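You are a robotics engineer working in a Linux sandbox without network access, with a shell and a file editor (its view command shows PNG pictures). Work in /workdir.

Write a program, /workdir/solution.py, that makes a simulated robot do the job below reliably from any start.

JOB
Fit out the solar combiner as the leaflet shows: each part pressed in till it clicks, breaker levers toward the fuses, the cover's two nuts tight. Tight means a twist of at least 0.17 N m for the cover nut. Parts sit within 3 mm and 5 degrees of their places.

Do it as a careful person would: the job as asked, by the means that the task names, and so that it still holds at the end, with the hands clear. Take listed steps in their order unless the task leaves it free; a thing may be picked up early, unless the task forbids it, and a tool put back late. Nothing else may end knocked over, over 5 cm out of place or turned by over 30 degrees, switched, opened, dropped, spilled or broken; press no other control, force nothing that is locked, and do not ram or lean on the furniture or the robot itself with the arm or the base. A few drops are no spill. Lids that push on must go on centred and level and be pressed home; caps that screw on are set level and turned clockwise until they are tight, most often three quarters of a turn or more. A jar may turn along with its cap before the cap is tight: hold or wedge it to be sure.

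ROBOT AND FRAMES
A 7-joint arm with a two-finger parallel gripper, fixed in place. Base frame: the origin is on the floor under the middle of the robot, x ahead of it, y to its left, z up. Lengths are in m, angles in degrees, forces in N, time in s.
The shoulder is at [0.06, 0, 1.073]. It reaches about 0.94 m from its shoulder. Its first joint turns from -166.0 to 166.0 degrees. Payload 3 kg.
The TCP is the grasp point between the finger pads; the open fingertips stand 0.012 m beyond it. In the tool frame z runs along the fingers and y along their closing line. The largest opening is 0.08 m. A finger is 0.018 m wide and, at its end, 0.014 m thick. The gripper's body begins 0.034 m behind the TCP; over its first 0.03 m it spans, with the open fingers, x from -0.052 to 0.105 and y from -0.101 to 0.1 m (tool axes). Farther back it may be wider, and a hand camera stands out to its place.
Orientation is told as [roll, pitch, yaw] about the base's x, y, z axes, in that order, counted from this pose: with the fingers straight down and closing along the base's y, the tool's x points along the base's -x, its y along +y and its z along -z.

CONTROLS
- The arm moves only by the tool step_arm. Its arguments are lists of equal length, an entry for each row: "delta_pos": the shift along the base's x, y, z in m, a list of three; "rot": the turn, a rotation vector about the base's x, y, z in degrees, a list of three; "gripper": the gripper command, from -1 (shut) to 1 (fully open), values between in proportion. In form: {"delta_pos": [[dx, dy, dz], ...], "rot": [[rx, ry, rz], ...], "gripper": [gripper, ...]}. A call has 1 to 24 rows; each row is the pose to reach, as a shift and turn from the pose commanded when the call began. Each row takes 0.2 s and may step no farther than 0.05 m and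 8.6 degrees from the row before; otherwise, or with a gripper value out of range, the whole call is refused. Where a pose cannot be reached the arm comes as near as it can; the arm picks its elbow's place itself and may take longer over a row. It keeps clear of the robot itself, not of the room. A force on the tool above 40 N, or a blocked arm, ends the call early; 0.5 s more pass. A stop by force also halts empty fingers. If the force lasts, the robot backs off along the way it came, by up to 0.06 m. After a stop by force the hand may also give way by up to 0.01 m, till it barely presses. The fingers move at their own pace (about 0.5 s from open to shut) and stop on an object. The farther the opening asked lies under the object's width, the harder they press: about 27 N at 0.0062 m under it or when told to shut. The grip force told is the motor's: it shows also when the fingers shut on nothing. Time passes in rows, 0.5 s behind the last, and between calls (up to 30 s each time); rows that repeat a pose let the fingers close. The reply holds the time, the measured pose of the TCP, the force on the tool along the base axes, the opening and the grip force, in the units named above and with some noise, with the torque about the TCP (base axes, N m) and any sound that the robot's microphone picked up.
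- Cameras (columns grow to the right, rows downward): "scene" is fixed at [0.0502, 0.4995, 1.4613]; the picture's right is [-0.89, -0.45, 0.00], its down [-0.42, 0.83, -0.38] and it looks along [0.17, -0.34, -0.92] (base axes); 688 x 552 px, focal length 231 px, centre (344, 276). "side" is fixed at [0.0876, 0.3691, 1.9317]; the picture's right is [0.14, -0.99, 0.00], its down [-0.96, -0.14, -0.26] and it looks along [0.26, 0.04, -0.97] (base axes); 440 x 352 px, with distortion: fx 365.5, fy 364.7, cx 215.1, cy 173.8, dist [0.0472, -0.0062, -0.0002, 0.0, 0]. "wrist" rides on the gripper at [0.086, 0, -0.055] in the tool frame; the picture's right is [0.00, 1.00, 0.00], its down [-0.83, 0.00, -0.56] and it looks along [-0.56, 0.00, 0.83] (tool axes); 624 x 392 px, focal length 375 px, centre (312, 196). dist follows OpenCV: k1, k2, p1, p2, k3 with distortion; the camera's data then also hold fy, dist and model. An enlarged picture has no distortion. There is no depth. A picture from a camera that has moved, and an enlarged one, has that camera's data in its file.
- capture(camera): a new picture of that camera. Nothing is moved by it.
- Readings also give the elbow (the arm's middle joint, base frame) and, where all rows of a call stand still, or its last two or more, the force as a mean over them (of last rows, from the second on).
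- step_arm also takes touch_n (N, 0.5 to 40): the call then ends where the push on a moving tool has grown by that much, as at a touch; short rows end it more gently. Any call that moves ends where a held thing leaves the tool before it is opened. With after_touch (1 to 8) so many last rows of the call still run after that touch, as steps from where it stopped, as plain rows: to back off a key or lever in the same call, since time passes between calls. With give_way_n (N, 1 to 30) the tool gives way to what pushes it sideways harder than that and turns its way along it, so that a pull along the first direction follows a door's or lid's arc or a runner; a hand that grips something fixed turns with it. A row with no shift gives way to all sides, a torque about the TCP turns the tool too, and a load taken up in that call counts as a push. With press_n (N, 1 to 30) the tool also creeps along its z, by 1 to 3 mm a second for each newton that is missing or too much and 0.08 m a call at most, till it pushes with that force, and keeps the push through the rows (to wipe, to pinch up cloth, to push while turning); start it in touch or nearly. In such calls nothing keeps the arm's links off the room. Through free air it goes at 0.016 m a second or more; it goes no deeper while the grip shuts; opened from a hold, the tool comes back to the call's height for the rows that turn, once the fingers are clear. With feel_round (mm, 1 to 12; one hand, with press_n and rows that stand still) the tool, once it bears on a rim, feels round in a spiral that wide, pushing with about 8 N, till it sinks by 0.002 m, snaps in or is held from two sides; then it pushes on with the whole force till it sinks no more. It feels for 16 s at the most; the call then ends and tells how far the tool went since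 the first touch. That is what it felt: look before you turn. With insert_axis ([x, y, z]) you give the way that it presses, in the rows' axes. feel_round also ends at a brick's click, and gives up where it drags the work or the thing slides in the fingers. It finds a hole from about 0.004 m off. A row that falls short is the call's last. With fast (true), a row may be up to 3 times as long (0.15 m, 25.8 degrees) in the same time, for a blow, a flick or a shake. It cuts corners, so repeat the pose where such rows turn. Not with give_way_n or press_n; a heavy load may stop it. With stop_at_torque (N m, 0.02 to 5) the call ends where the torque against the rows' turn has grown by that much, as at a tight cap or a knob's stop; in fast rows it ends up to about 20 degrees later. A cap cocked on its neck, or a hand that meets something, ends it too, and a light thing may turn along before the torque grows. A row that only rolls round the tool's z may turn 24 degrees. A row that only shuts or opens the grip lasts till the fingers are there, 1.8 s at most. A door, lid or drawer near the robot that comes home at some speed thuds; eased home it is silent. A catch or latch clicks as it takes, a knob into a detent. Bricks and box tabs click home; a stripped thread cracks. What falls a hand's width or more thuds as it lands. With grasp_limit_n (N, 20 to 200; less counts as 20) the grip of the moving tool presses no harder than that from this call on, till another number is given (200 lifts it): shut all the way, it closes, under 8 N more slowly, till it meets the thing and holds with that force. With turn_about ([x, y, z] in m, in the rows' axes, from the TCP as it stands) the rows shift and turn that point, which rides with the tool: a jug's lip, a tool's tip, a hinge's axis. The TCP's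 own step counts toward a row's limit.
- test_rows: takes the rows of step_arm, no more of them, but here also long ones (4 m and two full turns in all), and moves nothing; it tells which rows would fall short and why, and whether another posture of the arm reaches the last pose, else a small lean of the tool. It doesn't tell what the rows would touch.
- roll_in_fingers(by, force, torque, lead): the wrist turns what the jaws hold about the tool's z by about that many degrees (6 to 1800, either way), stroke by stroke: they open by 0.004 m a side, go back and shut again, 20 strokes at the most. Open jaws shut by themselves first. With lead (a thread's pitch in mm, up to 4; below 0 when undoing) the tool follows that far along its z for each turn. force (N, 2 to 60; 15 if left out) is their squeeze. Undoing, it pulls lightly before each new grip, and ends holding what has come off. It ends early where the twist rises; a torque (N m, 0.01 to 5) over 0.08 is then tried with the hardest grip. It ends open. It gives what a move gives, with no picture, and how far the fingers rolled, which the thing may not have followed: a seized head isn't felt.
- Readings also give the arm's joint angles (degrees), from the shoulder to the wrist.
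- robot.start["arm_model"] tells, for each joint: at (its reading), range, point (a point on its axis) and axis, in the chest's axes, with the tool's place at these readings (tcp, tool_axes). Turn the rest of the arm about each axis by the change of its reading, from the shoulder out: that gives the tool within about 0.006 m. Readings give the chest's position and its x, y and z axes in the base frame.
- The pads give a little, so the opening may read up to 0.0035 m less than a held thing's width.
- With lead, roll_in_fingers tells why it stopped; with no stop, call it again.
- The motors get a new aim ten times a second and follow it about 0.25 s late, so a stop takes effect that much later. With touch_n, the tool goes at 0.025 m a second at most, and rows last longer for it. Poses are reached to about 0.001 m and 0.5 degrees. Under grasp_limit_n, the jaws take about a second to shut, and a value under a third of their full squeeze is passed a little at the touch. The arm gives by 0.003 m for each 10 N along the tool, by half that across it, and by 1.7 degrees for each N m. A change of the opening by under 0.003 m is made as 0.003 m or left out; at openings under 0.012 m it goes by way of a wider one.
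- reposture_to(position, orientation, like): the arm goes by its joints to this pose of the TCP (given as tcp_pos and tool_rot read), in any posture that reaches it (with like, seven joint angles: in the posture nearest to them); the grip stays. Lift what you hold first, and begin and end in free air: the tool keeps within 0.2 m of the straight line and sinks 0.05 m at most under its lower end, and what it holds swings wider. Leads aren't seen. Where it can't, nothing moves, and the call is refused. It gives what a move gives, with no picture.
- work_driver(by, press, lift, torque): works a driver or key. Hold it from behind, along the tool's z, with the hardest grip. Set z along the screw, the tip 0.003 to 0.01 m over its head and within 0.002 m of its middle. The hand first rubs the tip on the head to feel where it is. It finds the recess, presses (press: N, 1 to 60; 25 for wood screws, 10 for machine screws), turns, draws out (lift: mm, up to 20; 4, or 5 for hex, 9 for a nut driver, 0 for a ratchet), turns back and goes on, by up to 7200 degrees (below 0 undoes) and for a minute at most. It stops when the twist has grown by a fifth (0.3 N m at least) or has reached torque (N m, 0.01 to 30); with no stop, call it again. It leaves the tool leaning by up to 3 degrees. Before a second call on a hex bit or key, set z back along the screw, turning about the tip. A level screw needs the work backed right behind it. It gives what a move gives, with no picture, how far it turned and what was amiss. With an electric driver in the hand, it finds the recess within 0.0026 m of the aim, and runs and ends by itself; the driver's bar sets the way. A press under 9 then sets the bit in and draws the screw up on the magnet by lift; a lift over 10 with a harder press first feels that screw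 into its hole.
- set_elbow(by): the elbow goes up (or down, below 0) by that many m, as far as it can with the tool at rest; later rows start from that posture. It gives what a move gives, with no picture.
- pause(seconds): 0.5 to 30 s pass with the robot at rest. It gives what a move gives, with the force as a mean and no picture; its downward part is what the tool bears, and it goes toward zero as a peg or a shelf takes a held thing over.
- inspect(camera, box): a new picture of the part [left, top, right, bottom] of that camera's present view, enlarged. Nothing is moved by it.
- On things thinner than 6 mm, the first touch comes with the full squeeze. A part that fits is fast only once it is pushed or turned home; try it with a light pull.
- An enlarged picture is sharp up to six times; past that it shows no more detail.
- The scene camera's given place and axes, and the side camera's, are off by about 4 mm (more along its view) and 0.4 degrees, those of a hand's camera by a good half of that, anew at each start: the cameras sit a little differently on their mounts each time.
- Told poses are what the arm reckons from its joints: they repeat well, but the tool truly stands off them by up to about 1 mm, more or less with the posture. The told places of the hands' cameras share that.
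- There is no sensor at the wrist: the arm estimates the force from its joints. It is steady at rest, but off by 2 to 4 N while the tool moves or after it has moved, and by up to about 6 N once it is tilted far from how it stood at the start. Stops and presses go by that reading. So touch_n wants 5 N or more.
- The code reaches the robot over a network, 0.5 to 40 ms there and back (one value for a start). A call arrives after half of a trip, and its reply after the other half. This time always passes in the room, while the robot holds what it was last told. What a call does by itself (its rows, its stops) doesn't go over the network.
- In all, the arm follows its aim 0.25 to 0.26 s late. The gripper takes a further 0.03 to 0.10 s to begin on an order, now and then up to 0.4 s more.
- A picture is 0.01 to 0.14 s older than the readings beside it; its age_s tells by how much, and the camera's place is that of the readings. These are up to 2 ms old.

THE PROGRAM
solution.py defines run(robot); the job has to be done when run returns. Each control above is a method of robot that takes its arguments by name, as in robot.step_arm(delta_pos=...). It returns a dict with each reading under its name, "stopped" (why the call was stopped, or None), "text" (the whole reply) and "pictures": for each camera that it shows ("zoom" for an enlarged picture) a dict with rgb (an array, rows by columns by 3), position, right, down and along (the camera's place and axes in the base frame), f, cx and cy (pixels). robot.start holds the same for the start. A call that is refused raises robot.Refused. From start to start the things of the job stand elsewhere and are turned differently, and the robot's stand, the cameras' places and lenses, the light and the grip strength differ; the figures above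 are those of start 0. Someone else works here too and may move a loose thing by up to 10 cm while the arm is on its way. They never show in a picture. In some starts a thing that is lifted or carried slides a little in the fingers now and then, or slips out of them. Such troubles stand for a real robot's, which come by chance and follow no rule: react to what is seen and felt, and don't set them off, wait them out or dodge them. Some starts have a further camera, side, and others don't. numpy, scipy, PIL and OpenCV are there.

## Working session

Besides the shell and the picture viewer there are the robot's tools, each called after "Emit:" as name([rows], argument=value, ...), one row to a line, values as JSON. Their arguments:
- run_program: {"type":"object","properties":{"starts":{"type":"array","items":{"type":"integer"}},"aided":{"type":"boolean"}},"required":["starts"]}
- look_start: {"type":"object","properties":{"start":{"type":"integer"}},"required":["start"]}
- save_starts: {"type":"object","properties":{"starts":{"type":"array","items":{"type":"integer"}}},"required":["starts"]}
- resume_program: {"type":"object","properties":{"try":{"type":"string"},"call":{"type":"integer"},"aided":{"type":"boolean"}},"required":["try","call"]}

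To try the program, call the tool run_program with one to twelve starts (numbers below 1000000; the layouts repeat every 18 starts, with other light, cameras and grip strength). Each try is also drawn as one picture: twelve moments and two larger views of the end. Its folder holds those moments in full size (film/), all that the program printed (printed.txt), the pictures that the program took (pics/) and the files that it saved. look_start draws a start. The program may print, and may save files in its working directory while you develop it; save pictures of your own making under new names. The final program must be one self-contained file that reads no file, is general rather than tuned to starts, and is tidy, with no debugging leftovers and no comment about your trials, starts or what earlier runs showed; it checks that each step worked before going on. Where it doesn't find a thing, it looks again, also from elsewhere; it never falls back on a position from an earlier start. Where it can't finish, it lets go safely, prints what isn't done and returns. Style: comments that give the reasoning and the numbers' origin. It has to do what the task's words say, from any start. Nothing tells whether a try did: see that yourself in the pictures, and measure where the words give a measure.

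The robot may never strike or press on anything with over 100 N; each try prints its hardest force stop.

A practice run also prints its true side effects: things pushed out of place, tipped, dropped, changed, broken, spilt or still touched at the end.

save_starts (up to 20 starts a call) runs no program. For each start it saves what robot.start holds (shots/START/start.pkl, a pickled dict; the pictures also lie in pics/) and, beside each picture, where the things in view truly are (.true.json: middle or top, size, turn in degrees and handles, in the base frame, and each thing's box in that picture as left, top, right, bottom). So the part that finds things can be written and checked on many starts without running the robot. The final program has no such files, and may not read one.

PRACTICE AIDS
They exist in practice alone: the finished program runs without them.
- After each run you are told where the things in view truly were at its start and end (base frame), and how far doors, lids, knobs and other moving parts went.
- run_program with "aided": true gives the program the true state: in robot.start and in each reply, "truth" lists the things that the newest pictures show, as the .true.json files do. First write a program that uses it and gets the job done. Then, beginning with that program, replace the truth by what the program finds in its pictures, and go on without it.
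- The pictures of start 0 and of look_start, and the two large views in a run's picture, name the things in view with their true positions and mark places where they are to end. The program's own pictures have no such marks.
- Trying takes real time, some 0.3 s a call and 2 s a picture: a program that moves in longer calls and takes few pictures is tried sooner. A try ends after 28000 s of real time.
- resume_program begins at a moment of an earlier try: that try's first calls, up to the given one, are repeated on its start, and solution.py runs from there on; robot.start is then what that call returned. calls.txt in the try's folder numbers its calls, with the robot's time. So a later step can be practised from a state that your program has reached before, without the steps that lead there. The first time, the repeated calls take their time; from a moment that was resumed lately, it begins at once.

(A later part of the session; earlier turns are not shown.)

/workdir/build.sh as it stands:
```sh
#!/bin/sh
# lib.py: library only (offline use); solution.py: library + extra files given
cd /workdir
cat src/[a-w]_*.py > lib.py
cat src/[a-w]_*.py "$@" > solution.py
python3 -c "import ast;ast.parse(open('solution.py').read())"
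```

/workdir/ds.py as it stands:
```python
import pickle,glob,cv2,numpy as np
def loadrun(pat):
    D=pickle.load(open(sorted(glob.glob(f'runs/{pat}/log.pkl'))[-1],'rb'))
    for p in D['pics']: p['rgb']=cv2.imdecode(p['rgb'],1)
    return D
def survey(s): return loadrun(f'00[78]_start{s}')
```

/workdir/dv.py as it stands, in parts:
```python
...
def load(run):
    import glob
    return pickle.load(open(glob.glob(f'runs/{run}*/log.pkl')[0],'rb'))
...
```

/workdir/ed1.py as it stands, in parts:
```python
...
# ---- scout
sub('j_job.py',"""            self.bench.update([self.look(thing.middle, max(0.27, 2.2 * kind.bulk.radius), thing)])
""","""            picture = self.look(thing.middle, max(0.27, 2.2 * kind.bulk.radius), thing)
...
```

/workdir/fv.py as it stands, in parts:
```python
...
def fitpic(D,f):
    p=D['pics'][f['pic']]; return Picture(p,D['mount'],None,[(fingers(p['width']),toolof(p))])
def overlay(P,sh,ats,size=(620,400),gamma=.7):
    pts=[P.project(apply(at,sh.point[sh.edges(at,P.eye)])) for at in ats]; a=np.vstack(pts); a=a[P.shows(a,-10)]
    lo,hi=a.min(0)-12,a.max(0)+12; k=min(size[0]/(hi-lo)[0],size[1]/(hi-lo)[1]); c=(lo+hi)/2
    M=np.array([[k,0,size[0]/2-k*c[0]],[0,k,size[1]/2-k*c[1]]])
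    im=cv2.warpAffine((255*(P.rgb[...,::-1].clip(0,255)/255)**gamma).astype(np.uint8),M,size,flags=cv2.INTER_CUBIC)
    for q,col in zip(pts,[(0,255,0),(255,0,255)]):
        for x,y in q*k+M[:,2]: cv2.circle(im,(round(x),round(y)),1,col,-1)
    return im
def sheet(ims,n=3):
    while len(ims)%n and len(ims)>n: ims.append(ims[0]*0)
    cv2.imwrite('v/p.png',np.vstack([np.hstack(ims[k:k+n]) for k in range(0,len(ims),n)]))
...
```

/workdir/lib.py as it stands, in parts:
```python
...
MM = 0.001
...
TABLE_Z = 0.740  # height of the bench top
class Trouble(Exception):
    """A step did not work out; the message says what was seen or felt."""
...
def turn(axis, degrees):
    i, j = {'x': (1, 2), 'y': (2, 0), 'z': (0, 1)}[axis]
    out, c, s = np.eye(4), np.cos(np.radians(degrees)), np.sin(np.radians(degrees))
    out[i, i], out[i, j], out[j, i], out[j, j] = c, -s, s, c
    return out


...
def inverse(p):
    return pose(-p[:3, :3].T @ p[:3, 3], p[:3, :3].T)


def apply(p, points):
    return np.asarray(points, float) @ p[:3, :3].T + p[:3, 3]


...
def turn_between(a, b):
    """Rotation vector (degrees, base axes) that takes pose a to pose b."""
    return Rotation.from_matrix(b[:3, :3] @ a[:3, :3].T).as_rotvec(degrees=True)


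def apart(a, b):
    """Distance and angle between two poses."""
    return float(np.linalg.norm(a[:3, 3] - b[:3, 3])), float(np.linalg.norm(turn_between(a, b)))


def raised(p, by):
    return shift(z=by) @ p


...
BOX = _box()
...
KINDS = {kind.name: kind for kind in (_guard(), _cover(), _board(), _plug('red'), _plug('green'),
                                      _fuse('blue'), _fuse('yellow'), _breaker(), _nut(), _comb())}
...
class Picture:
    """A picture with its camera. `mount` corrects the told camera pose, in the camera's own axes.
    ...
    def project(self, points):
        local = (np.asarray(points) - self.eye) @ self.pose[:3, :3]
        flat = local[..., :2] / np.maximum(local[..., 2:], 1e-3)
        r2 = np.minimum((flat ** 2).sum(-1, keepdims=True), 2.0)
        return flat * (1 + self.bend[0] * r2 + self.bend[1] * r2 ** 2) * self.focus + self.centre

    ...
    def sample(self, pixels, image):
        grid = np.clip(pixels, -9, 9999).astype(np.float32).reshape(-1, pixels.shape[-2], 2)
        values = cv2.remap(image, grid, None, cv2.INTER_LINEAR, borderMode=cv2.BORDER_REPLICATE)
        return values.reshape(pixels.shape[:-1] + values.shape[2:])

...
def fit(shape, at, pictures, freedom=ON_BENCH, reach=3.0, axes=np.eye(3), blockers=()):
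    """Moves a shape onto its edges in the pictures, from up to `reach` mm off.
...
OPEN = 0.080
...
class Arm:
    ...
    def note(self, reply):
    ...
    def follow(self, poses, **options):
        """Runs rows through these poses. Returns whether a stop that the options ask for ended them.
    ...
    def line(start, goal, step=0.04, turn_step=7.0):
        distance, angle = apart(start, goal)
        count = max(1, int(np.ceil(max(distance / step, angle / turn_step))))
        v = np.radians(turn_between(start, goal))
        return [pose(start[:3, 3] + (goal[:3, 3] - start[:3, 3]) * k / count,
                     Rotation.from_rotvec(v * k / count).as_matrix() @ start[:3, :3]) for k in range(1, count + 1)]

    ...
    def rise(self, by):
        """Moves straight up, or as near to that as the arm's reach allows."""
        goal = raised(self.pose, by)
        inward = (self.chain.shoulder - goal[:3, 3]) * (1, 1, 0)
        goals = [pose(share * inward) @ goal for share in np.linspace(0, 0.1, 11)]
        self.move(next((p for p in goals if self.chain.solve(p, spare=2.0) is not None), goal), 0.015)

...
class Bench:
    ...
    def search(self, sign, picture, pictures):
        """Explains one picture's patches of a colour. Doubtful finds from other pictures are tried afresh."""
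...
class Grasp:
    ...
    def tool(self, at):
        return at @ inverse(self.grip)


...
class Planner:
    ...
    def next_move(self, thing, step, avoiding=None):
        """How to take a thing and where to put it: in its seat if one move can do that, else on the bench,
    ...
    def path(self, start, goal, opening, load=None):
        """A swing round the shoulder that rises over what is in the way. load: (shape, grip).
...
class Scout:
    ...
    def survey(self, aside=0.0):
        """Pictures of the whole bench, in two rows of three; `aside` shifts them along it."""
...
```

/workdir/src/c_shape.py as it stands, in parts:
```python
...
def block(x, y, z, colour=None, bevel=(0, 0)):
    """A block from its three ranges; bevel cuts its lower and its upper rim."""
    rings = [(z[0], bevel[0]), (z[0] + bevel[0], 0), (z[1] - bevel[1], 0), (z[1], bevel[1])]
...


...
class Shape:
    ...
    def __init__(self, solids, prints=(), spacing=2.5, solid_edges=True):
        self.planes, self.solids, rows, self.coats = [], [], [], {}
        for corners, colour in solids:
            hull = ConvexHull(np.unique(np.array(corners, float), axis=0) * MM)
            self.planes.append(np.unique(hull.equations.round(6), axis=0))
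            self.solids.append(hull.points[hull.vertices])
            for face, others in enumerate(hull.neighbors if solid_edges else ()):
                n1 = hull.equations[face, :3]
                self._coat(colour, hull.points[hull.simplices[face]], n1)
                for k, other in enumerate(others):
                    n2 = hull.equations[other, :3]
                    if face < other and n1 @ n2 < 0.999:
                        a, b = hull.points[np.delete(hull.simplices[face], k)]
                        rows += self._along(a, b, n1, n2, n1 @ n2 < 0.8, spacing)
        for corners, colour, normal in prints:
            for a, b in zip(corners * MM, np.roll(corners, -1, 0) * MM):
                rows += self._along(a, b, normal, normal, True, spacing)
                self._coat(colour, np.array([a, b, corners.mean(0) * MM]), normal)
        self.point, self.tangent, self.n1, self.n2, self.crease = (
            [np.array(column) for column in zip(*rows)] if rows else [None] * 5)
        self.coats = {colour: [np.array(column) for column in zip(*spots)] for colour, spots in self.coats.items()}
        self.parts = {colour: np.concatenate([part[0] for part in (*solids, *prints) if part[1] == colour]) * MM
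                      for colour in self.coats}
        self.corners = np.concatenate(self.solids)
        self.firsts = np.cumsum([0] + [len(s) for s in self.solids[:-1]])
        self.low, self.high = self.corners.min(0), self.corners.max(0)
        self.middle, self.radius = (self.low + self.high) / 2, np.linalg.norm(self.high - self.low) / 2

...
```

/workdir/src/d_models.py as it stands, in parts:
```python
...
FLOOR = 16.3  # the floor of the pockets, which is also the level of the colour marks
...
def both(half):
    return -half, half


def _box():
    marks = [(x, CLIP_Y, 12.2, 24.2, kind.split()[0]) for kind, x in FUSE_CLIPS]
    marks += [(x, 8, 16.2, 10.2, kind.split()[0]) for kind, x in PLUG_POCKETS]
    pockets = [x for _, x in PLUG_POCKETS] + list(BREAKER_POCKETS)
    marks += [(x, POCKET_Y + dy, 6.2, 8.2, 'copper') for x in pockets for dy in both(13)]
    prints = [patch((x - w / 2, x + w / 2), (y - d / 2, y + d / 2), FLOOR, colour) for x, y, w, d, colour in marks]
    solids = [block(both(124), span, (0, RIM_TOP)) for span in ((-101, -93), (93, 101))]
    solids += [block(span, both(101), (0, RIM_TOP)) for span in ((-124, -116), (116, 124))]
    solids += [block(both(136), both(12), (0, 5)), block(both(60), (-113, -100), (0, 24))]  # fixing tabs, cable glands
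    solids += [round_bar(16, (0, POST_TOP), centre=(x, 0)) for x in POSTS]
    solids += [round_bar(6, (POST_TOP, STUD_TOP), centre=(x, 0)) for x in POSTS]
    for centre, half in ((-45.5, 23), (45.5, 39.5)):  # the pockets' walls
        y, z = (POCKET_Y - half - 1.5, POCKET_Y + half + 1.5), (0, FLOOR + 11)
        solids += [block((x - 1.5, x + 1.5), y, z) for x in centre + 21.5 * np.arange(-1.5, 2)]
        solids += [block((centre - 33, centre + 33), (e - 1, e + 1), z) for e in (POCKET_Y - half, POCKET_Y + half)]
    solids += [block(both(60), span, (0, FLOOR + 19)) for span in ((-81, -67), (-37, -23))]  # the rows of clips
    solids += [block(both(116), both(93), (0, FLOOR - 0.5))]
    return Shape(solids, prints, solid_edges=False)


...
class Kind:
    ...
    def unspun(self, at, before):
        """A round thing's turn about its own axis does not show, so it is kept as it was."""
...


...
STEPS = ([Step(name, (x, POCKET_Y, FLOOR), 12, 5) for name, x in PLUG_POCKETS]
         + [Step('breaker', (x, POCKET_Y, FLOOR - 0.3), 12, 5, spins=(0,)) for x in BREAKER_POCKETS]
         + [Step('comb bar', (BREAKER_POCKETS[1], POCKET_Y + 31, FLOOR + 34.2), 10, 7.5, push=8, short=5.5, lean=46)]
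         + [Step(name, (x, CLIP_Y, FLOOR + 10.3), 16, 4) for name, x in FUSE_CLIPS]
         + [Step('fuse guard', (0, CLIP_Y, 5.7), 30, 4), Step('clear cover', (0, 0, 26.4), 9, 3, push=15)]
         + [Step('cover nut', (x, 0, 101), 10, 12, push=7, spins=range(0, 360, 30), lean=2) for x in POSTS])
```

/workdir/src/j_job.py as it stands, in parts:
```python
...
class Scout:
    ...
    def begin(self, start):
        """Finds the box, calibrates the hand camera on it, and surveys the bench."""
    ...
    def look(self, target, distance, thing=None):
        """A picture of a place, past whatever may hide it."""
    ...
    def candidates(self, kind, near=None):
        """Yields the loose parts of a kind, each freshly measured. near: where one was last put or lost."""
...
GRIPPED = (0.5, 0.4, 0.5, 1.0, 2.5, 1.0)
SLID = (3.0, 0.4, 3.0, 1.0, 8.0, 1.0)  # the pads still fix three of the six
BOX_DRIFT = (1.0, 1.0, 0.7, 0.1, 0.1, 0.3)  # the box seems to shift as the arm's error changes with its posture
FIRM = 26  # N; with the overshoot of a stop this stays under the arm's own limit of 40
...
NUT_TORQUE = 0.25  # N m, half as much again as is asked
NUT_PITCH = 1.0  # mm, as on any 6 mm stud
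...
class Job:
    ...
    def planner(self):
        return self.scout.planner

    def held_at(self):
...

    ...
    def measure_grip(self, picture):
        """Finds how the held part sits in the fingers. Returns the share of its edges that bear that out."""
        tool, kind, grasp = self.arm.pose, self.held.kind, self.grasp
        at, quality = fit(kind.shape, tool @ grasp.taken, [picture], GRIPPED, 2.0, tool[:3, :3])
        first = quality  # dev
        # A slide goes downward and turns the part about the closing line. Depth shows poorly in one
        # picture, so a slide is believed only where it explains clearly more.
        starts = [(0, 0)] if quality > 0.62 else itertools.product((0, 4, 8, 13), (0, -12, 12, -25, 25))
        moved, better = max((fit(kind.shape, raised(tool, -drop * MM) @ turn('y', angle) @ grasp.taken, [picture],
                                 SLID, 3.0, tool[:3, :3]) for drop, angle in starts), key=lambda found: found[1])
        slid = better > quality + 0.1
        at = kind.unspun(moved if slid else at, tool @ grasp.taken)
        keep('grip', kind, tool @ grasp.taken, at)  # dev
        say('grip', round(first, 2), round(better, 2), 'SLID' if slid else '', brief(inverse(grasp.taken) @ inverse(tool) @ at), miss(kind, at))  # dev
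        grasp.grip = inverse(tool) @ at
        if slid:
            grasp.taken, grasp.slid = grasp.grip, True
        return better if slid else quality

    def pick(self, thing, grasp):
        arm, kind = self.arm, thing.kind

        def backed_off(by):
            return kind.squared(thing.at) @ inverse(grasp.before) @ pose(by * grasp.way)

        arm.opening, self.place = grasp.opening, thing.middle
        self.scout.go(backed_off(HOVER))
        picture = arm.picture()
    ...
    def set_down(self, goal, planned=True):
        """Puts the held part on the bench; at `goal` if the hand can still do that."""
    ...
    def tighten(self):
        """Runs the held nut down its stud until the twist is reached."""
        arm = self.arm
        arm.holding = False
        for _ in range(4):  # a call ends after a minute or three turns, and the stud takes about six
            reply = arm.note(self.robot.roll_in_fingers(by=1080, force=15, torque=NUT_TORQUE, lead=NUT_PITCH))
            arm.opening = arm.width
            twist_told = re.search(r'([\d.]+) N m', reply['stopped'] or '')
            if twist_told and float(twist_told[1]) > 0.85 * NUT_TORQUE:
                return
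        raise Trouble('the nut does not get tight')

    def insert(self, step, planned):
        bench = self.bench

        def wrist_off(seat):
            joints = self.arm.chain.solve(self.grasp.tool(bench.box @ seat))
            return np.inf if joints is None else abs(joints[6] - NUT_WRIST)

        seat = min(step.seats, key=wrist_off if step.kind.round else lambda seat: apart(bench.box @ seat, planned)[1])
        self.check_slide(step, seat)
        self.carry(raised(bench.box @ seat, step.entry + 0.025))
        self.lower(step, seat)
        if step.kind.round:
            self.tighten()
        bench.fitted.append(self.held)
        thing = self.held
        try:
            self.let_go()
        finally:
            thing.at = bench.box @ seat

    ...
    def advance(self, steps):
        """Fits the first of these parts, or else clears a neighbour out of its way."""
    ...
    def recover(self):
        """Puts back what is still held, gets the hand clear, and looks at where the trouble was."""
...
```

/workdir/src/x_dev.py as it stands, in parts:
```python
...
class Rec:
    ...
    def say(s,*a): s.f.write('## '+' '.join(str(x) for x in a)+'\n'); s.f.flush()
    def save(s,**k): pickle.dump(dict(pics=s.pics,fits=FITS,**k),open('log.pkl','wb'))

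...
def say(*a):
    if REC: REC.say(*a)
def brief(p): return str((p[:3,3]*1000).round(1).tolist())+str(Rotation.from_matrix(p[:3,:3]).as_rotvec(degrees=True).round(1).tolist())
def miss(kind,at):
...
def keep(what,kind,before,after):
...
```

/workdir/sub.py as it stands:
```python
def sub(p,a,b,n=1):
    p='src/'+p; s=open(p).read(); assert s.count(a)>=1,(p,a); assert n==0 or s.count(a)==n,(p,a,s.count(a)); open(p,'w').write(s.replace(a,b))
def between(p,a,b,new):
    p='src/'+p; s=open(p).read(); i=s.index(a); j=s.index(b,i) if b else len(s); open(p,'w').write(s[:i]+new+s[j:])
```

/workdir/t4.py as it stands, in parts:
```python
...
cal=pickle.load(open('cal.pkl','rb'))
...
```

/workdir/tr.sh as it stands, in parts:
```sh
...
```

```bash
cd /workdir && cat fv.py pv.py | head -50; sh tr.sh 015_start9 200 | sed -n '/===== 6/,/===== 8/p' | grep -v "touch_n"; sh tr.sh 015_start4 200 | sed -n '/===== 2/,/===== 3/p' | grep -v "touch_n" | head -16
```

```text
# fv.py RUN [list | fit indices...] : overlays of logged fits (green = after, red = before)
import sys
from t4 import *
def fitpic(D,f):
    p=D['pics'][f['pic']]; return Picture(p,D['mount'],None,[(fingers(p['width']),toolof(p))])
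def overlay(P,sh,ats,size=(620,400),gamma=.7):
    pts=[P.project(apply(at,sh.point[sh.edges(at,P.eye)])) for at in ats]; a=np.vstack(pts); a=a[P.shows(a,-10)]
    lo,hi=a.min(0)-12,a.max(0)+12; k=min(size[0]/(hi-lo)[0],size[1]/(hi-lo)[1]); c=(lo+hi)/2
    M=np.array([[k,0,size[0]/2-k*c[0]],[0,k,size[1]/2-k*c[1]]])
    im=cv2.warpAffine((255*(P.rgb[...,::-1].clip(0,255)/255)**gamma).astype(np.uint8),M,size,flags=cv2.INTER_CUBIC)
    for q,col in zip(pts,[(0,255,0),(255,0,255)]):
        for x,y in q*k+M[:,2]: cv2.circle(im,(round(x),round(y)),1,col,-1)
    return im
def sheet(ims,n=3):
    while len(ims)%n and len(ims)>n: ims.append(ims[0]*0)
    cv2.imwrite('v/p.png',np.vstack([np.hstack(ims[k:k+n]) for k in range(0,len(ims),n)]))
if __name__=='__main__':
    D=loadrun(sys.argv[1])
    if len(sys.argv)==2: print(' '.join(f"{i}:{f['what'][0]}{(f['kind'] or '')[-4:]}" for i,f in enumerate(D['fits']) if f['what']!='box'))
    else:
        ims=[]
        for i in map(int,sys.argv[2:]):
            f=D['fits'][i]; im=overlay(fitpic(D,f),KINDS[f['kind']].shape if f['kind'] else BOX,[f['after']]); cv2.putText(im,str(i),(5,20),0,.7,(0,255,255),2); ims.append(im)
        sheet(ims)
# pv.py RUN i j k ... -> v/p.png montage of the run's pictures
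import sys,numpy as np,cv2
from ds import loadrun
D=loadrun(sys.argv[1]); ims=[]
for a in sys.argv[2:]:
    im=D['pics'][int(a)]['rgb'][...,::-1].copy(); im=cv2.resize(im,(624,392)); cv2.putText(im,a,(5,20),0,.7,(0,255,255),2); ims.append(im)
n=2 if len(ims)<=4 else 3
while len(ims)%n and len(ims)>1: ims.append(ims[0]*0)
cv2.imwrite('v/p.png',np.vstack([np.hstack(ims[k:k+n]) for k in range(0,len(ims),n)]))
===== 6 comb bar 167
examined comb bar [(0.52,'T [-0.6,-0.5,-0.1] z 0.746 yaw 60.0')]
move comb bar 0 0 58 False from [1.0,-142.0,6.0]
hover (0.7,'[0.1,0.5,-0.9][0.2,-0.1,-0.1]','T [-0.2,0.2,0.3] z 0.746 yaw 60.0')
two views 0.61 0.61 0.3
grip 0.28 0.29  [0.1,-1.2,-0.2][-2.2,0,-0.1] T [1.3,0.1,0] z 0.771 yaw 60.0
TROUBLE the comb bar does not sit in the fingers as it should
examined comb bar [(0.53,'T [-0.8,0.3,0.1] z 0.746 yaw 60.0')]
move comb bar 0 0 58 False from [1.0,-141.0,6.0]
hover (0.73,'[-0.8,0.2,-1.1][0.3,0.4,0]','T [0.3,0.9,0.2] z 0.746 yaw 60.0')
two views 0.59 0.6 0.4
grip 0.47 0.58 SLID [-0.9,0.2,-0.9][-0.2,3.6,-3.3] T [0.9,1.6,0.7] z 0.771 yaw 60.0
LAYDOWN 0 [502.2,-112.0,747.7][-68.6,-68.3,64.1]
grip 0.61 0.59  [-0.1,-0.3,-0.1][0.1,1.3,0.1] T [-0.1,-2.3,1.1] z 0.769 yaw -100.0
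move comb bar 0 0 20 False from [215.0,-130.0,6.0]
hover (0.66,'[-2.3,0.4,0.7][-0.1,4.9,0]','T [-1.0,-0.9,0.5] z 0.746 yaw -99.0')
grip 0.54 0.6  [0,-0.3,-0.4][0.2,0,0.1] T [-0.7,-2.1,0.1] z 0.771 yaw -98.0
grip 0.52 0.54  [0,0.3,-0.2][1.3,0,0] T [0.3,-1.5,0.2] z 0.766 yaw -53.0
move comb bar 50 -40 20 True from [215.0,-130.0,6.0]
hover (0.6,'[0.1,0.3,0.7][0.5,-0.7,-0.2]','T [-0.2,-0.1,0.1] z 0.746 yaw -53.0')
grip 0.87 0.87  [-0.3,0.2,0.8][0.3,0.6,0.1] T [-0.2,-0.3,0.7] z 0.769 yaw -53.0
grip 0.81 0.81  [0,0.1,1.6][-0.3,0.6,-0.1] T [0.3,0.7,0] z 0.847 yaw -90.0
box 0 [0,0,0][0,0,0]
grip 0.83 0.84  [-0.2,0.1,1.4][-0.6,0.6,-0.1] T [0.1,0.7,0.1] z 0.828 yaw -90.0
box 0 [0,0,0][0,0,0]
down [0.4,0.1,5.2][-0.4,0,0] False
PUSHED 0.9 True
left T [-0.7,-0.2,0.5] z 0.813 yaw -89.0
===== 7 blue fuse 209
examined blue fuse [(0.68,'T [-0.7,0.4,0.2] z 0.755 yaw -93.0')]
move blue fuse -10 -10 51 False from [-405.0,-78.0,15.0]
hover (0.72,'[0.5,-1.1,-0.1][0.3,0,-0.1]','T [-0.2,-0.8,0.3] z 0.755 yaw -93.0')
two views 0.64 0.65 0.4
grip 0.76 0.84  [1.1,-0.2,0][-0.1,0.2,0] T [1.0,0,-0.1] z 0.78 yaw -93.0
grip 0.68 0.78 SLID [2.8,0,-1.0][-0.1,-0.5,0.2] T [2.1,1.7,1.2] z 0.767 yaw -53.0
grip 0.79 0.81  [0.1,0,0.1][0.1,0,0] T [2.1,2.2,0.7] z 0.768 yaw -53.0
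move blue fuse 0 0 14 True from [-235.0,35.0,7.0]
hover (0.75,'[-4.0,-0.5,-0.4][0.8,0,-0.2]','T [-0.2,-0.4,0.4] z 0.747 yaw -53.0')
grip 0.78 0.85  [-0.1,-0.6,0.4][2.0,0,0.1] T [-0.4,-1.4,0.9] z 0.773 yaw -53.0
grip 0.85 0.91  [-0.2,-0.1,0.3][1.9,0,0.3] T [-0.1,0.2,0.2] z 0.808 yaw 90.0
box 0.91 [-0.3,-0.6,0.2][0,0,0]
grip 0.81 0.87  [-0.3,-0.2,0.2][1.2,0,0.4] T [-0.2,0.7,0.4] z 0.789 yaw 89.0
box 0.94 [-0.5,-0.3,0.1][0,0,-0.1]
down [0.3,0.2,0.9][0.2,0,0.2] False
[324] t528.0  (5,[0,0,0]) {'press_n': 30,'feel_round': 2.5,'insert_axis': [0,0,-1]} z0.77 F[-2.2,0.7,4.1] w0.0126 g34.5 ['went: [0.0003,0,-0.0037]','heard: snap','row 5: SANK']
FELT [0.2,0.3,-3.1][-0.7,0.1,0.4] True
left T [-0.5,0,0.1] z 0.767 yaw 90.0
===== 8 yellow fuse 233
===== 2 red plug 124
examined red plug [(0.6,'T [0.4,-1.6,0.2] z 0.749 yaw -140.0')]
top 0.04 [0.34 0.35 0.37]
move red plug 20 20 45 False from [-161.0,175.0,9.0]
hover (0.7,'[-1.1,0,-1.3][0,0.2,0.2]','T [-0.2,-0.8,-0.7] z 0.749 yaw -140.0')
two views 0.65 0.65 0.1
grip 0.27 0.43 SLID [-4.1,-0.5,-0.3][-1.1,33.3,0.5] T [-4.4,2.9,9.4] z 0.774 yaw 101.0
LAYDOWN 48 [551.2,243.0,753.9][48.6,85.9,-44.0]
grip 0.42 0.46  [-0.1,-0.6,0.1][-1.0,-0.1,0.1] T [-1.5,1.9,10.0] z 0.781 yaw 120.0
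move red plug 10 10 45 False from [-115.0,-145.0,9.0]
hover (0.76,'[-0.4,-2.9,2.2][-4.0,0.2,0.3]','T [-0.3,-0.4,-0.3] z 0.749 yaw 125.0')
grip 0.74 0.75  [-2.5,-0.1,0][-0.1,4.6,-0.1] T [0.4,0.7,-0.7] z 0.774 yaw 10.0
grip 0.84 0.84  [-0.2,-0.1,0][0.2,0.4,0.3] T [0.1,-0.6,0] z 0.768 yaw 27.0
move red plug -20 70 45 False from [-115.0,-145.0,9.0]
hover (0.8,'[-0.9,-0.1,-0.6][0,-0.1,0.1]','T [0.4,-0.7,-1.0] z 0.749 yaw 21.0')
grip 0.73 0.74  [0.3,0,0.1][0,0.2,0.2] T [0.6,0,-1.0] z 0.773 yaw 43.0
```

```bash
cd /workdir && cat >> fv.py <<'E'
E
cat > fw.py <<'E'
# fw.py RUN:idx ... overlays from several runs ; idx may be 'grip/comb/0' (nth match)
import sys
from fv import *
ims=[];C={}
for a in sys.argv[1:]:
    r,i=a.split(':'); D=C.get(r) or C.setdefault(r,loadrun(r))
    if '/' in i:
        w,k,n=i.split('/'); f=[f for f in D['fits'] if f['what']==w and k in (f['kind'] or '')][int(n)]
    else: f=D['fits'][int(i)]
    im=overlay(fitpic(D,f),KINDS[f['kind']].shape if f['kind'] else BOX,[f['after']],(520,340)); cv2.putText(im,a[4:],(5,20),0,.6,(0,255,255),2); ims.append(im)
sheet(ims)
E
python3 fw.py 015_start9:grip/comb/0 015_start9:grip/comb/1 015_start9:grip/comb/3 015_start4:hover/red/3 015_start4:grip/red/7 015_start4:grip/red/8
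```

```text
(no output)
```

View /workdir/v/p.png

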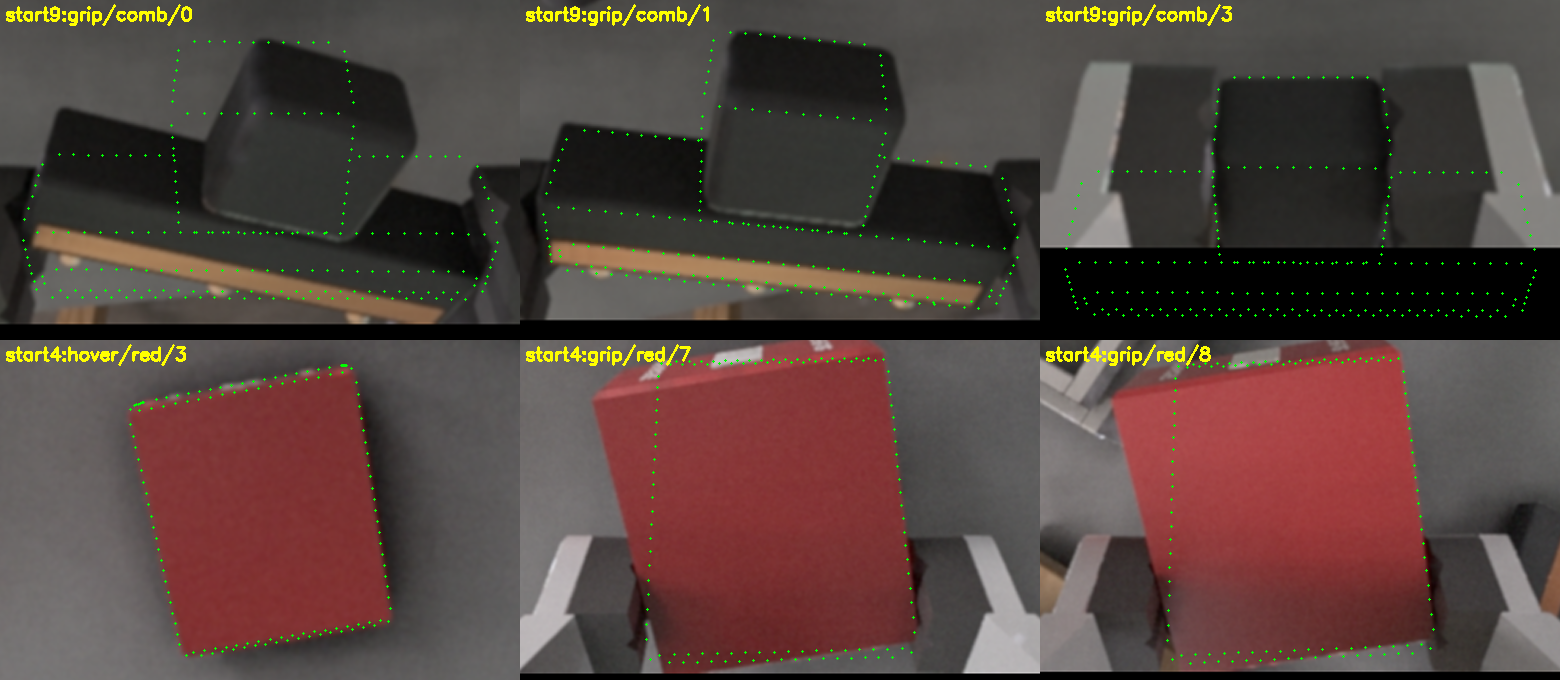

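```bash
cd /workdir && sed -n '/LOST at \[-67/,+8p' runs/015_start0/trace.txt | cut -c1-150; python3 - <<'E'
from ds import loadrun
D=loadrun('015_start0')
for i,p in enumerate(D['pics']):
    if 41<p['call']<52: print(i,p['call'],[t for t in p['truth'] or [] if 'red' in t['name']][:2])
E
grep -n "pic" runs/015_start0/trace.txt | sed -n '17,19p;30,34p'; python3 pv.py 015_start0 17 31 32 33
```

```text
## LOST at [-67.0, 40.0, 69.0]
[42] t95.3  (1, [0.0, 0.0, 0.0])  z0.8551 F[-1.0, -1.7, -1.5] M[0.14, -0.03, -0.04] w0.0059 g0.1  || p[0.4096, 0.5103, 0.8551] r[0.1, -2.2, 135.2] j[5
[43] t96.8  (5, [0.0, 0.0, 70.0])  z0.9251 F[-2.3, -2.2, -2.6] M[0.16, 0.04, -0.02] w0.0059 g0.1  || p[0.4097, 0.5108, 0.9251] r[0.0, -2.2, 135.2] j[5
[44] t100.2  (14, [-2.1, -1.8, 54.4])  z0.9798 F[-1.5, -0.8, -0.4] M[0.02, 0.11, 0.15] w0.0799 g0.1  || p[0.4075, 0.5082, 0.9798] r[0.2, 23.9, 55.9] j
[45] capture pic 16
[46] t105.9  (13, [-367.5, 144.9, -80.2])  z0.8999 F[-0.9, -1.1, 0.3] M[-0.11, 0.05, 0.1] w0.0799 g0.1  || p[0.0399, 0.6535, 0.8999] r[-0.1, -12.0, 91
[47] capture pic 17
## examined red plug [(0.64, 'true-est [0.6, -1.0, -0.0] z 0.749 yaw 72.0')]
[48] inspect pic 18
16 45 [{'name': 'red surge plug', 'centre': [0.389, 0.473, 0.784], 'size': [0.018, 0.045, 0.054], 'yaw': 130.0, 'tilt': 119, 'foot_top_z': [0.751, 0.817]}, {'name': 'red surge plug', 'centre': [0.037, 0.753, 0.749], 'size': [0.018, 0.045, 0.054], 'yaw': 72.0, 'tilt': 90, 'foot_top_z': [0.74, 0.758]}]
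17 47 [{'name': 'red surge plug', 'centre': [0.389, 0.473, 0.784], 'size': [0.018, 0.045, 0.054], 'yaw': 130.0, 'tilt': 119, 'foot_top_z': [0.751, 0.817]}, {'name': 'red surge plug', 'centre': [0.037, 0.753, 0.749], 'size': [0.018, 0.045, 0.054], 'yaw': 72.0, 'tilt': 90, 'foot_top_z': [0.74, 0.758]}]
18 48 [{'name': 'red surge plug', 'centre': [0.389, 0.473, 0.784], 'size': [0.018, 0.045, 0.054], 'yaw': 130.0, 'tilt': 119, 'foot_top_z': [0.751, 0.817]}, {'name': 'red surge plug', 'centre': [0.037, 0.753, 0.749], 'size': [0.018, 0.045, 0.054], 'yaw': 72.0, 'tilt': 90, 'foot_top_z': [0.74, 0.758]}]
19 50 [{'name': 'red surge plug', 'centre': [0.389, 0.473, 0.784], 'size': [0.018, 0.045, 0.054], 'yaw': 130.0, 'tilt': 119, 'foot_top_z': [0.751, 0.817]}, {'name': 'red surge plug', 'centre': [0.037, 0.753, 0.749], 'size': [0.018, 0.045, 0.054], 'yaw': 72.0, 'tilt': 90, 'foot_top_z': [0.74, 0.758]}]
58:[45] capture pic 16
60:[47] capture pic 17
62:[48] inspect pic 18
122:[88] capture pic 29
130:[95] capture pic 30
134:[97] capture pic 31
140:[101] capture pic 32
143:[103] capture pic 33
```

```bash
cd /workdir && python3 pv.py 015_start0 16 33 && python3 - <<'E'
import cv2,numpy as np
from ds import loadrun
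D=loadrun('015_start9'); 
import re
tr=open('runs/015_start9/trace.txt').read()
# a picture with breakers fitted, seen from above
i=[int(m) for m in re.findall(r'capture pic (\d+)\n## left',tr)]
a=cv2.imread('v/p.png'); b=np.hstack([D['pics'][k]['rgb'][...,::-1] for k in (i[5],i[10])]); cv2.imwrite('v/p.png',np.vstack([a,b]))
E
```

```text
(no output)
```

View /workdir/v/p.png

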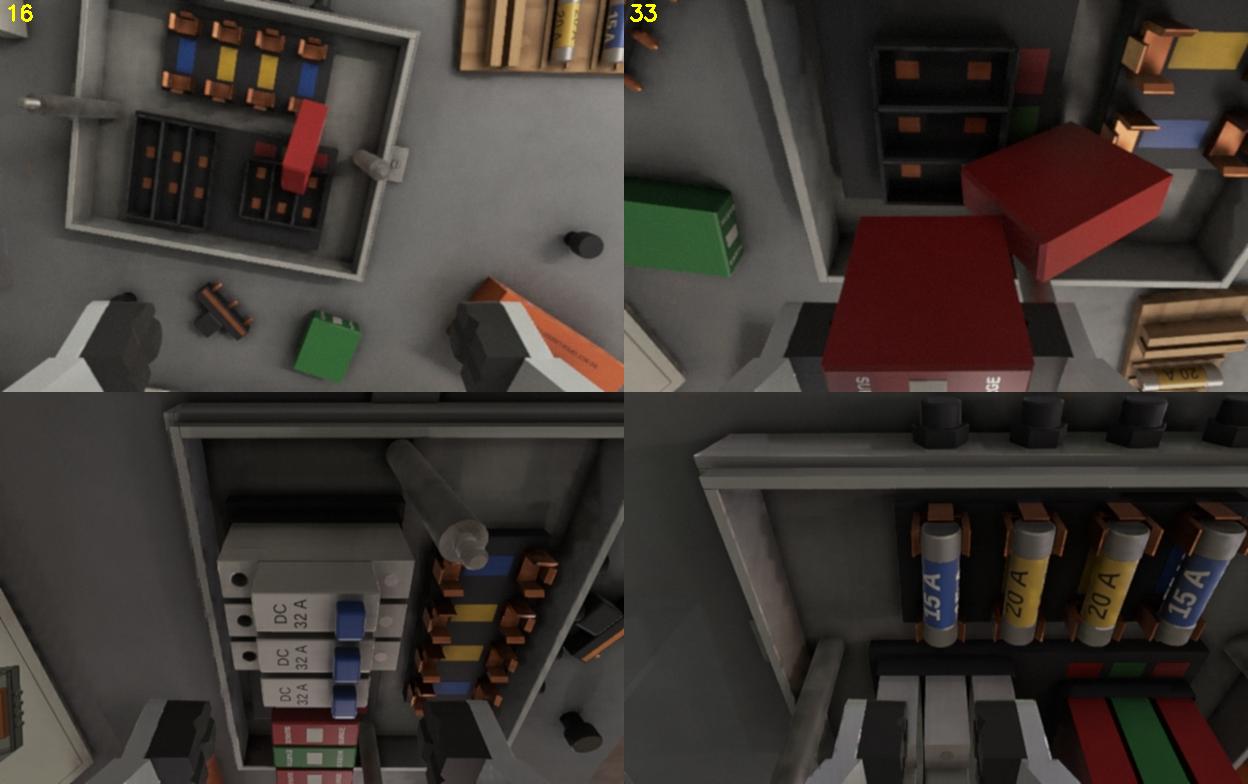

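```bash
cd /workdir && cat > t23.py <<'E'
from t4 import *
ims=[]
for s,k,z in ((0,1,16.3),(3,0,16.3),(0,1,4),(3,0,4)):
    D=survey(s); box,mount,g=cal[s]; P=Picture(D['pics'][k],mount,g)
    K=3; xs=np.arange(-130*K,130*K)/K; ys=np.arange(105*K,-105*K,-1)/K
    pts=apply(box,np.dstack(np.broadcast_arrays(xs[None],ys[:,None],z))*MM)
    im=(255*(P.sample(P.project(pts),P.rgb)[...,::-1].clip(0,255)/255)**.55).astype(np.uint8).copy()
    for v in range(-120,121,20):
        cv2.line(im,((v+130)*K,0),((v+130)*K,10),(0,255,255)); cv2.putText(im,str(v),((v+130)*K-12,22),0,.35,(0,255,255))
        cv2.line(im,(0,(105-v)*K),(10,(105-v)*K),(0,255,255)); cv2.putText(im,str(v),(12,(105-v)*K+4),0,.35,(0,255,255))
        for u in range(-100,101,20): cv2.circle(im,((v+130)*K,(105-u)*K),1,(0,255,0),-1)
    ims.append(im); print(apply(inverse(box),P.eye).round(3))
cv2.imwrite('v/p.png',np.vstack([np.hstack(ims[:2]),np.hstack(ims[2:])]))
E
python3 t23.py
```

```text
[ 0.101 -0.007  0.263]
[0.002 0.103 0.267]
[ 0.101 -0.007  0.263]
[0.002 0.103 0.267]
```

View /workdir/v/p.png

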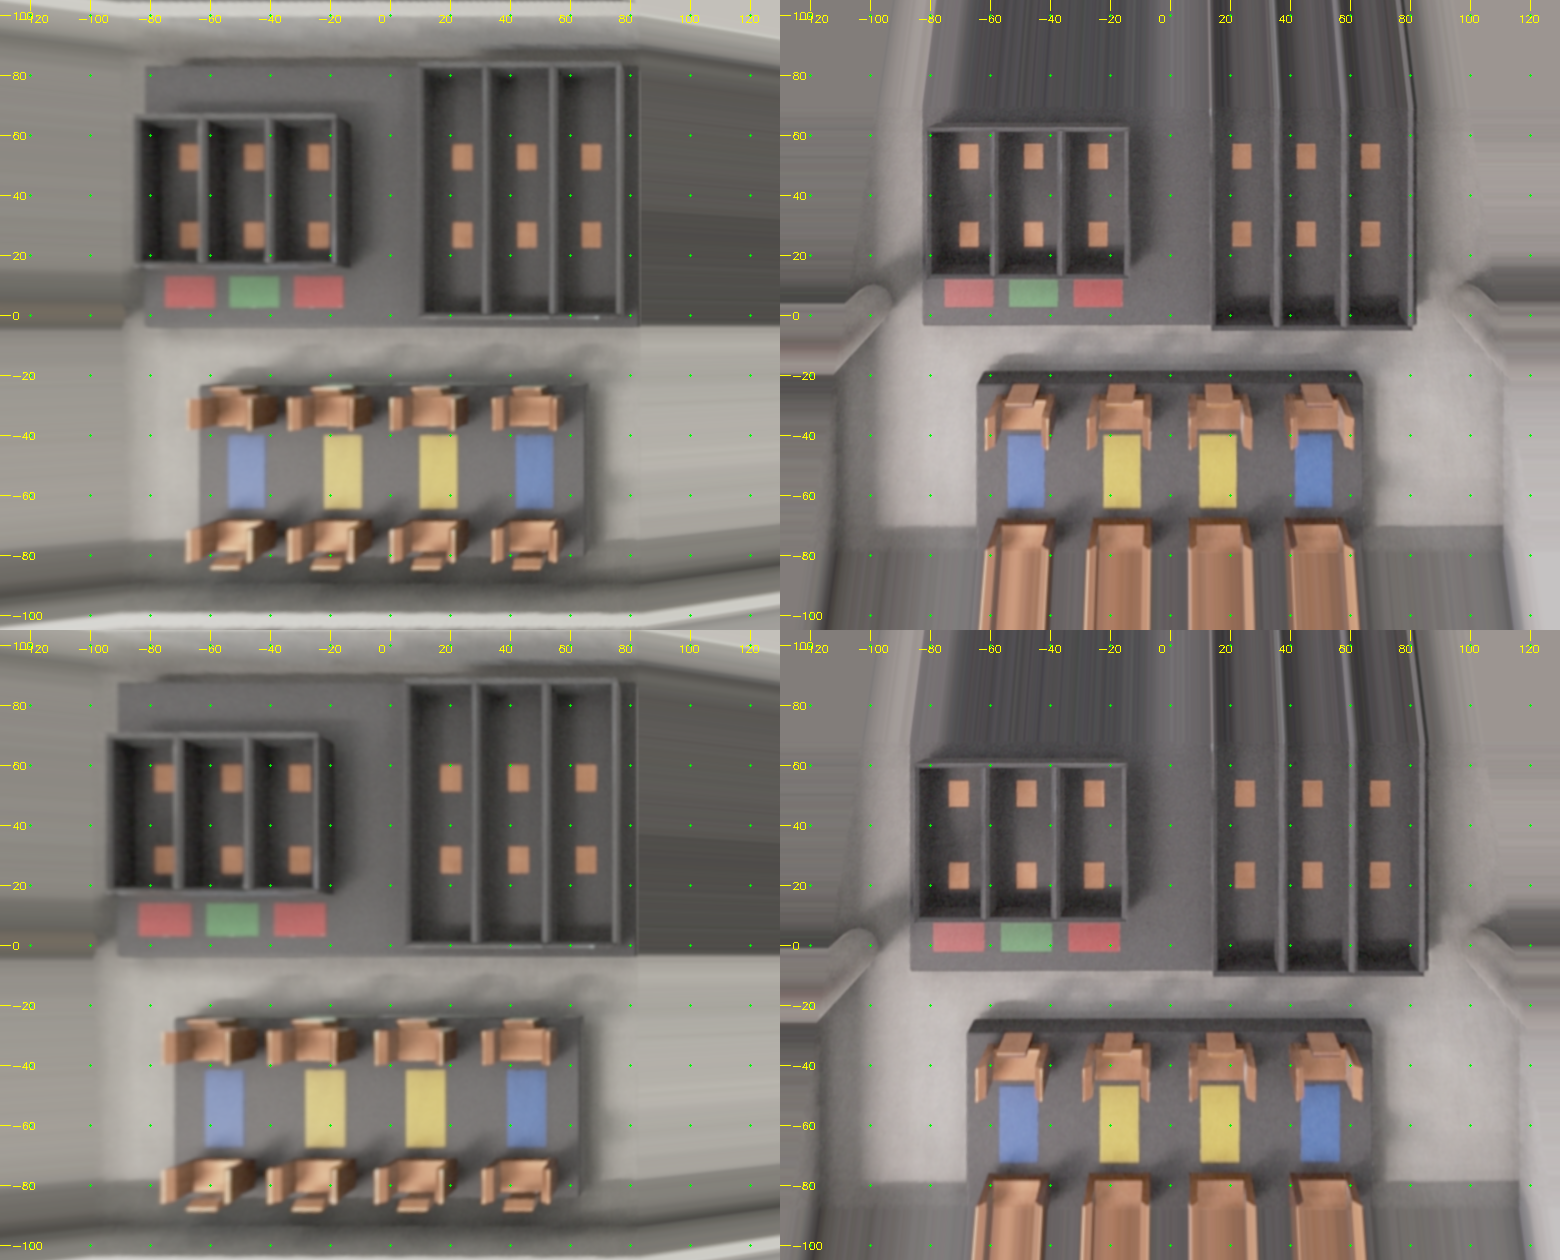

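```bash
cd /workdir && cat > ed2.py <<'E'
from sub import *
sub('d_models.py',"""    solids += [block(both(60), span, (0, FLOOR + 19)) for span in ((-81, -67), (-37, -23))]  # the rows of clips
    solids += [block(both(116), both(93), (0, FLOOR - 0.5))]
""","""    solids += [block(both(59), span, (FLOOR, FLOOR + 19), 'copper') for span in ((-81, -67), (-37, -23))]  # the clips
    solids += [block(both(82), (-3, 83), (0, FLOOR - 0.5)), block(both(64), (-82, -22), (0, FLOOR - 0.5))]
    solids += [block(both(116), both(93), (0, 6))]
""")
sub('c_shape.py',"""        self.parts = {colour: np.concatenate([part[0] for part in (*solids, *prints) if part[1] == colour]) * MM
                      for colour in self.coats}
""","""        self.pieces = [(np.array(part[0]) * MM, part[1]) for part in (*solids, *prints)]
        self.parts = {colour: np.concatenate([p for p, own in self.pieces if own == colour]) for colour in self.coats}
""")
between('j_job.py',"        at, quality = fit(kind.shape, tool @ grasp.taken, [picture], GRIPPED","    def pick",'''        at, quality = fit(kind.shape, tool @ grasp.taken, [picture], GRIPPED, 2.0, tool[:3, :3])
        first = quality  # dev
        # A slide goes downward and turns the part about the closing line. A corner that catches in a pad's groove
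        # leaves it askew. Depth shows poorly in one picture, so either is believed only if it explains clearly more.
        slides = [raised(tool, -drop * MM) @ turn('y', angle) @ grasp.taken
                  for drop, angle in itertools.product((0, 4, 8, 13), (0, -12, 12, -25, 25))]
        skews = [tool @ grasp.before] + [tool @ turn(axis, a) @ grasp.taken for axis in 'xz' for a in (-20, -10, 10, 20)]
        moved = False
        for likely, others, freedom in ((slides[:1], slides[1:], SLID), ([], skews, ASKEW)):
            finds = [fit(kind.shape, start, [picture], freedom, 3.0, tool[:3, :3])
                     for start in likely + (others if quality < GOOD_FIT else [])]
            other, better = max(finds, key=lambda found: found[1], default=(at, 0))
            if better > quality + 0.1:
                at, quality, moved = other, better, True
        at = kind.unspun(at, tool @ grasp.taken)
        keep('grip', kind, tool @ grasp.taken, at)  # dev
        say('grip', round(first, 2), round(quality, 2), 'SLID' if moved else '', brief(inverse(grasp.taken) @ inverse(tool) @ at), miss(kind, at))  # dev
        grasp.grip = inverse(tool) @ at
        if moved:
            grasp.taken, grasp.slid = grasp.grip, True
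        return quality

''')
sub('j_job.py',"BOX_DRIFT =","ASKEW = (3.0, 1.5, 3.0, 6.0, 8.0, 6.0)\nGOOD_FIT = 0.62  # a part that sits as thought has 0.7 to 0.9 of its edges borne out\nBOX_DRIFT =")
between('j_job.py',"        for _ in range(4):  # a call ends","    def insert",'''        for _ in range(5):  # a call ends after a minute, and the stud takes about six turns
            reply = arm.note(self.robot.roll_in_fingers(by=1080, force=15, torque=NUT_TORQUE, lead=NUT_PITCH))
            arm.opening = arm.width
            # It is tight once a fresh grip meets the torque without turning it much farther.
            if re.search('torque asked|turns too hard', reply['stopped'] or '') and float(reply['fingers rolled']) < 45:
                return
        raise Trouble('the nut does not get tight')

''')
E
python3 ed2.py && cat > src/e5.py <<'E'
import traceback
class DropJob(Job):
    def drop(self, step, rng, samples):
        arm,bench=self.arm,self.bench
        thing=next(self.scout.candidates(step.kind))
        for _ in range(3):
            grasp,goal,seated=self.planner.next_move(thing,step)
            self.pick(thing,grasp)
            if seated: break
            self.set_down(goal)
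        seat=min(step.seats,key=lambda seat: apart(bench.box@seat,goal)[1])
        mode=rng.random()
        goal=raised(bench.box@seat,step.entry+.025)
        rows=self.planner.path(arm.pose,grasp.tool(goal),arm.opening,(thing.kind.bulk,grasp.grip))
        over=[k for k,p in enumerate(rows) if (np.abs(apply(inverse(bench.box),p[:3,3])[:2])<(.135,.11)).all()]
        k=int(rng.choice(over)) if mode<.75 else len(rows)-1
        k0=max(0,k-8)
        if k0: arm.follow(rows[:k0])
        rr=rows[k0:k+2]; g=2*(grasp.width+.012)/OPEN-1
        arm.holding=False
        arm.note(self.robot.step_arm(delta_pos=[(p[:3,3]-arm.commanded[:3,3]).tolist() for p in rr]+[(rr[-1][:3,3]-arm.commanded[:3,3]).tolist()],
            rot=[turn_between(arm.commanded,p).tolist() for p in rr+rr[-1:]],gripper=[-1]*max(0,len(rr)-2)+[g]*(len(rr)+1-max(0,len(rr)-2))))
        arm.opening=arm.width
        at=self.held_at(); self.held=None; place=np.r_[at[:2,3],TABLE_Z+.03]
        arm.rise(.07); self.scout.eyes.clear()
        for _ in range(3): self.scout.look(place,.30)
        samples.append(dict(kind=thing.kind.name,at=at,pic=len(REC.pics)-3,fitted=[(t.kind.name,t.at) for t in bench.fitted],things=[(t.kind.name,t.at,t.score) for t in bench.things]))
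        say('DROPPED',thing.kind.name,(apply(inverse(bench.box),at[:3,3])/MM).round().tolist(),miss(thing.kind,at))
        self.scout.eyes.clear()
def run(robot):
    global REC
    REC=robot=Rec(robot); job=REC.job=DropJob(robot); t0=time.time(); samples=[]
    seed=int(abs(robot.start['truth'][0]['centre'][0])*1e3); rng=np.random.default_rng(seed)
    try:
        job.scout.begin(robot.start)
        fit_,drops=PLANS[int(rng.integers(len(PLANS)))]
        say('=====',fit_,drops)
        for k in fit_:
            job.bench.wanted=list(KINDS.values()); job.place=None; job.advance([STEPS[k]])
        for k in drops:
            try: job.drop(STEPS[k],rng,samples)
            except Trouble as t: say('TROUBLE',t); job.recover()
    except Exception as e:
        say('END',traceback.format_exc()); print('END',repr(e)[:150])
    print(len(samples))
    robot.save(box=job.bench.box,mount=job.arm.mount,leaflet=job.bench.leaflet,samples=samples)
PLANS=[([],[3,0,7,8,6]),([3,4],[5,1,9,10,6]),([0,3,4,5],[6,1,7,8,11]),([3,4,5,7,8],[9,10,6,11]),([12],[13,14]),([3],[4,7,9,12])]
E
./build.sh src/x_dev.py src/e5.py && python3 - <<'E'
import pickle,numpy as np
for s in range(18):
    st=pickle.load(open(f'shots/{s}/start.pkl','rb'))
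    import json,glob
    T=json.load(open(sorted(glob.glob(f'shots/{s}/pics/*.true.json'))[0]))
    print(s,list(st.keys())[-3:] if s==0 else '',end=' ')
print(T if isinstance(T,dict) and 0 else str(T)[:300])
E
```

```text
0 ['chest axes', 'pictures', 'arm_model'] 1  2  3  4  5  6  7  8  9  10  11  12  13  14  15  16  17  {'time_s': 0.0, 'things': [{'name': 'clear cover', 'centre': [0.73, 0.143, 0.787], 'size': [0.248, 0.202, 0.095], 'yaw': 133.0, 'tilt': 0, 'foot_top_z': [0.74, 0.834], 'box': [57, 209, 213, 316]}, {'name': 'blue string fuse', 'centre': [0.189, 0.642, 0.755], 'size': [0.014, 0.051, 0.014], 'yaw': -73
```

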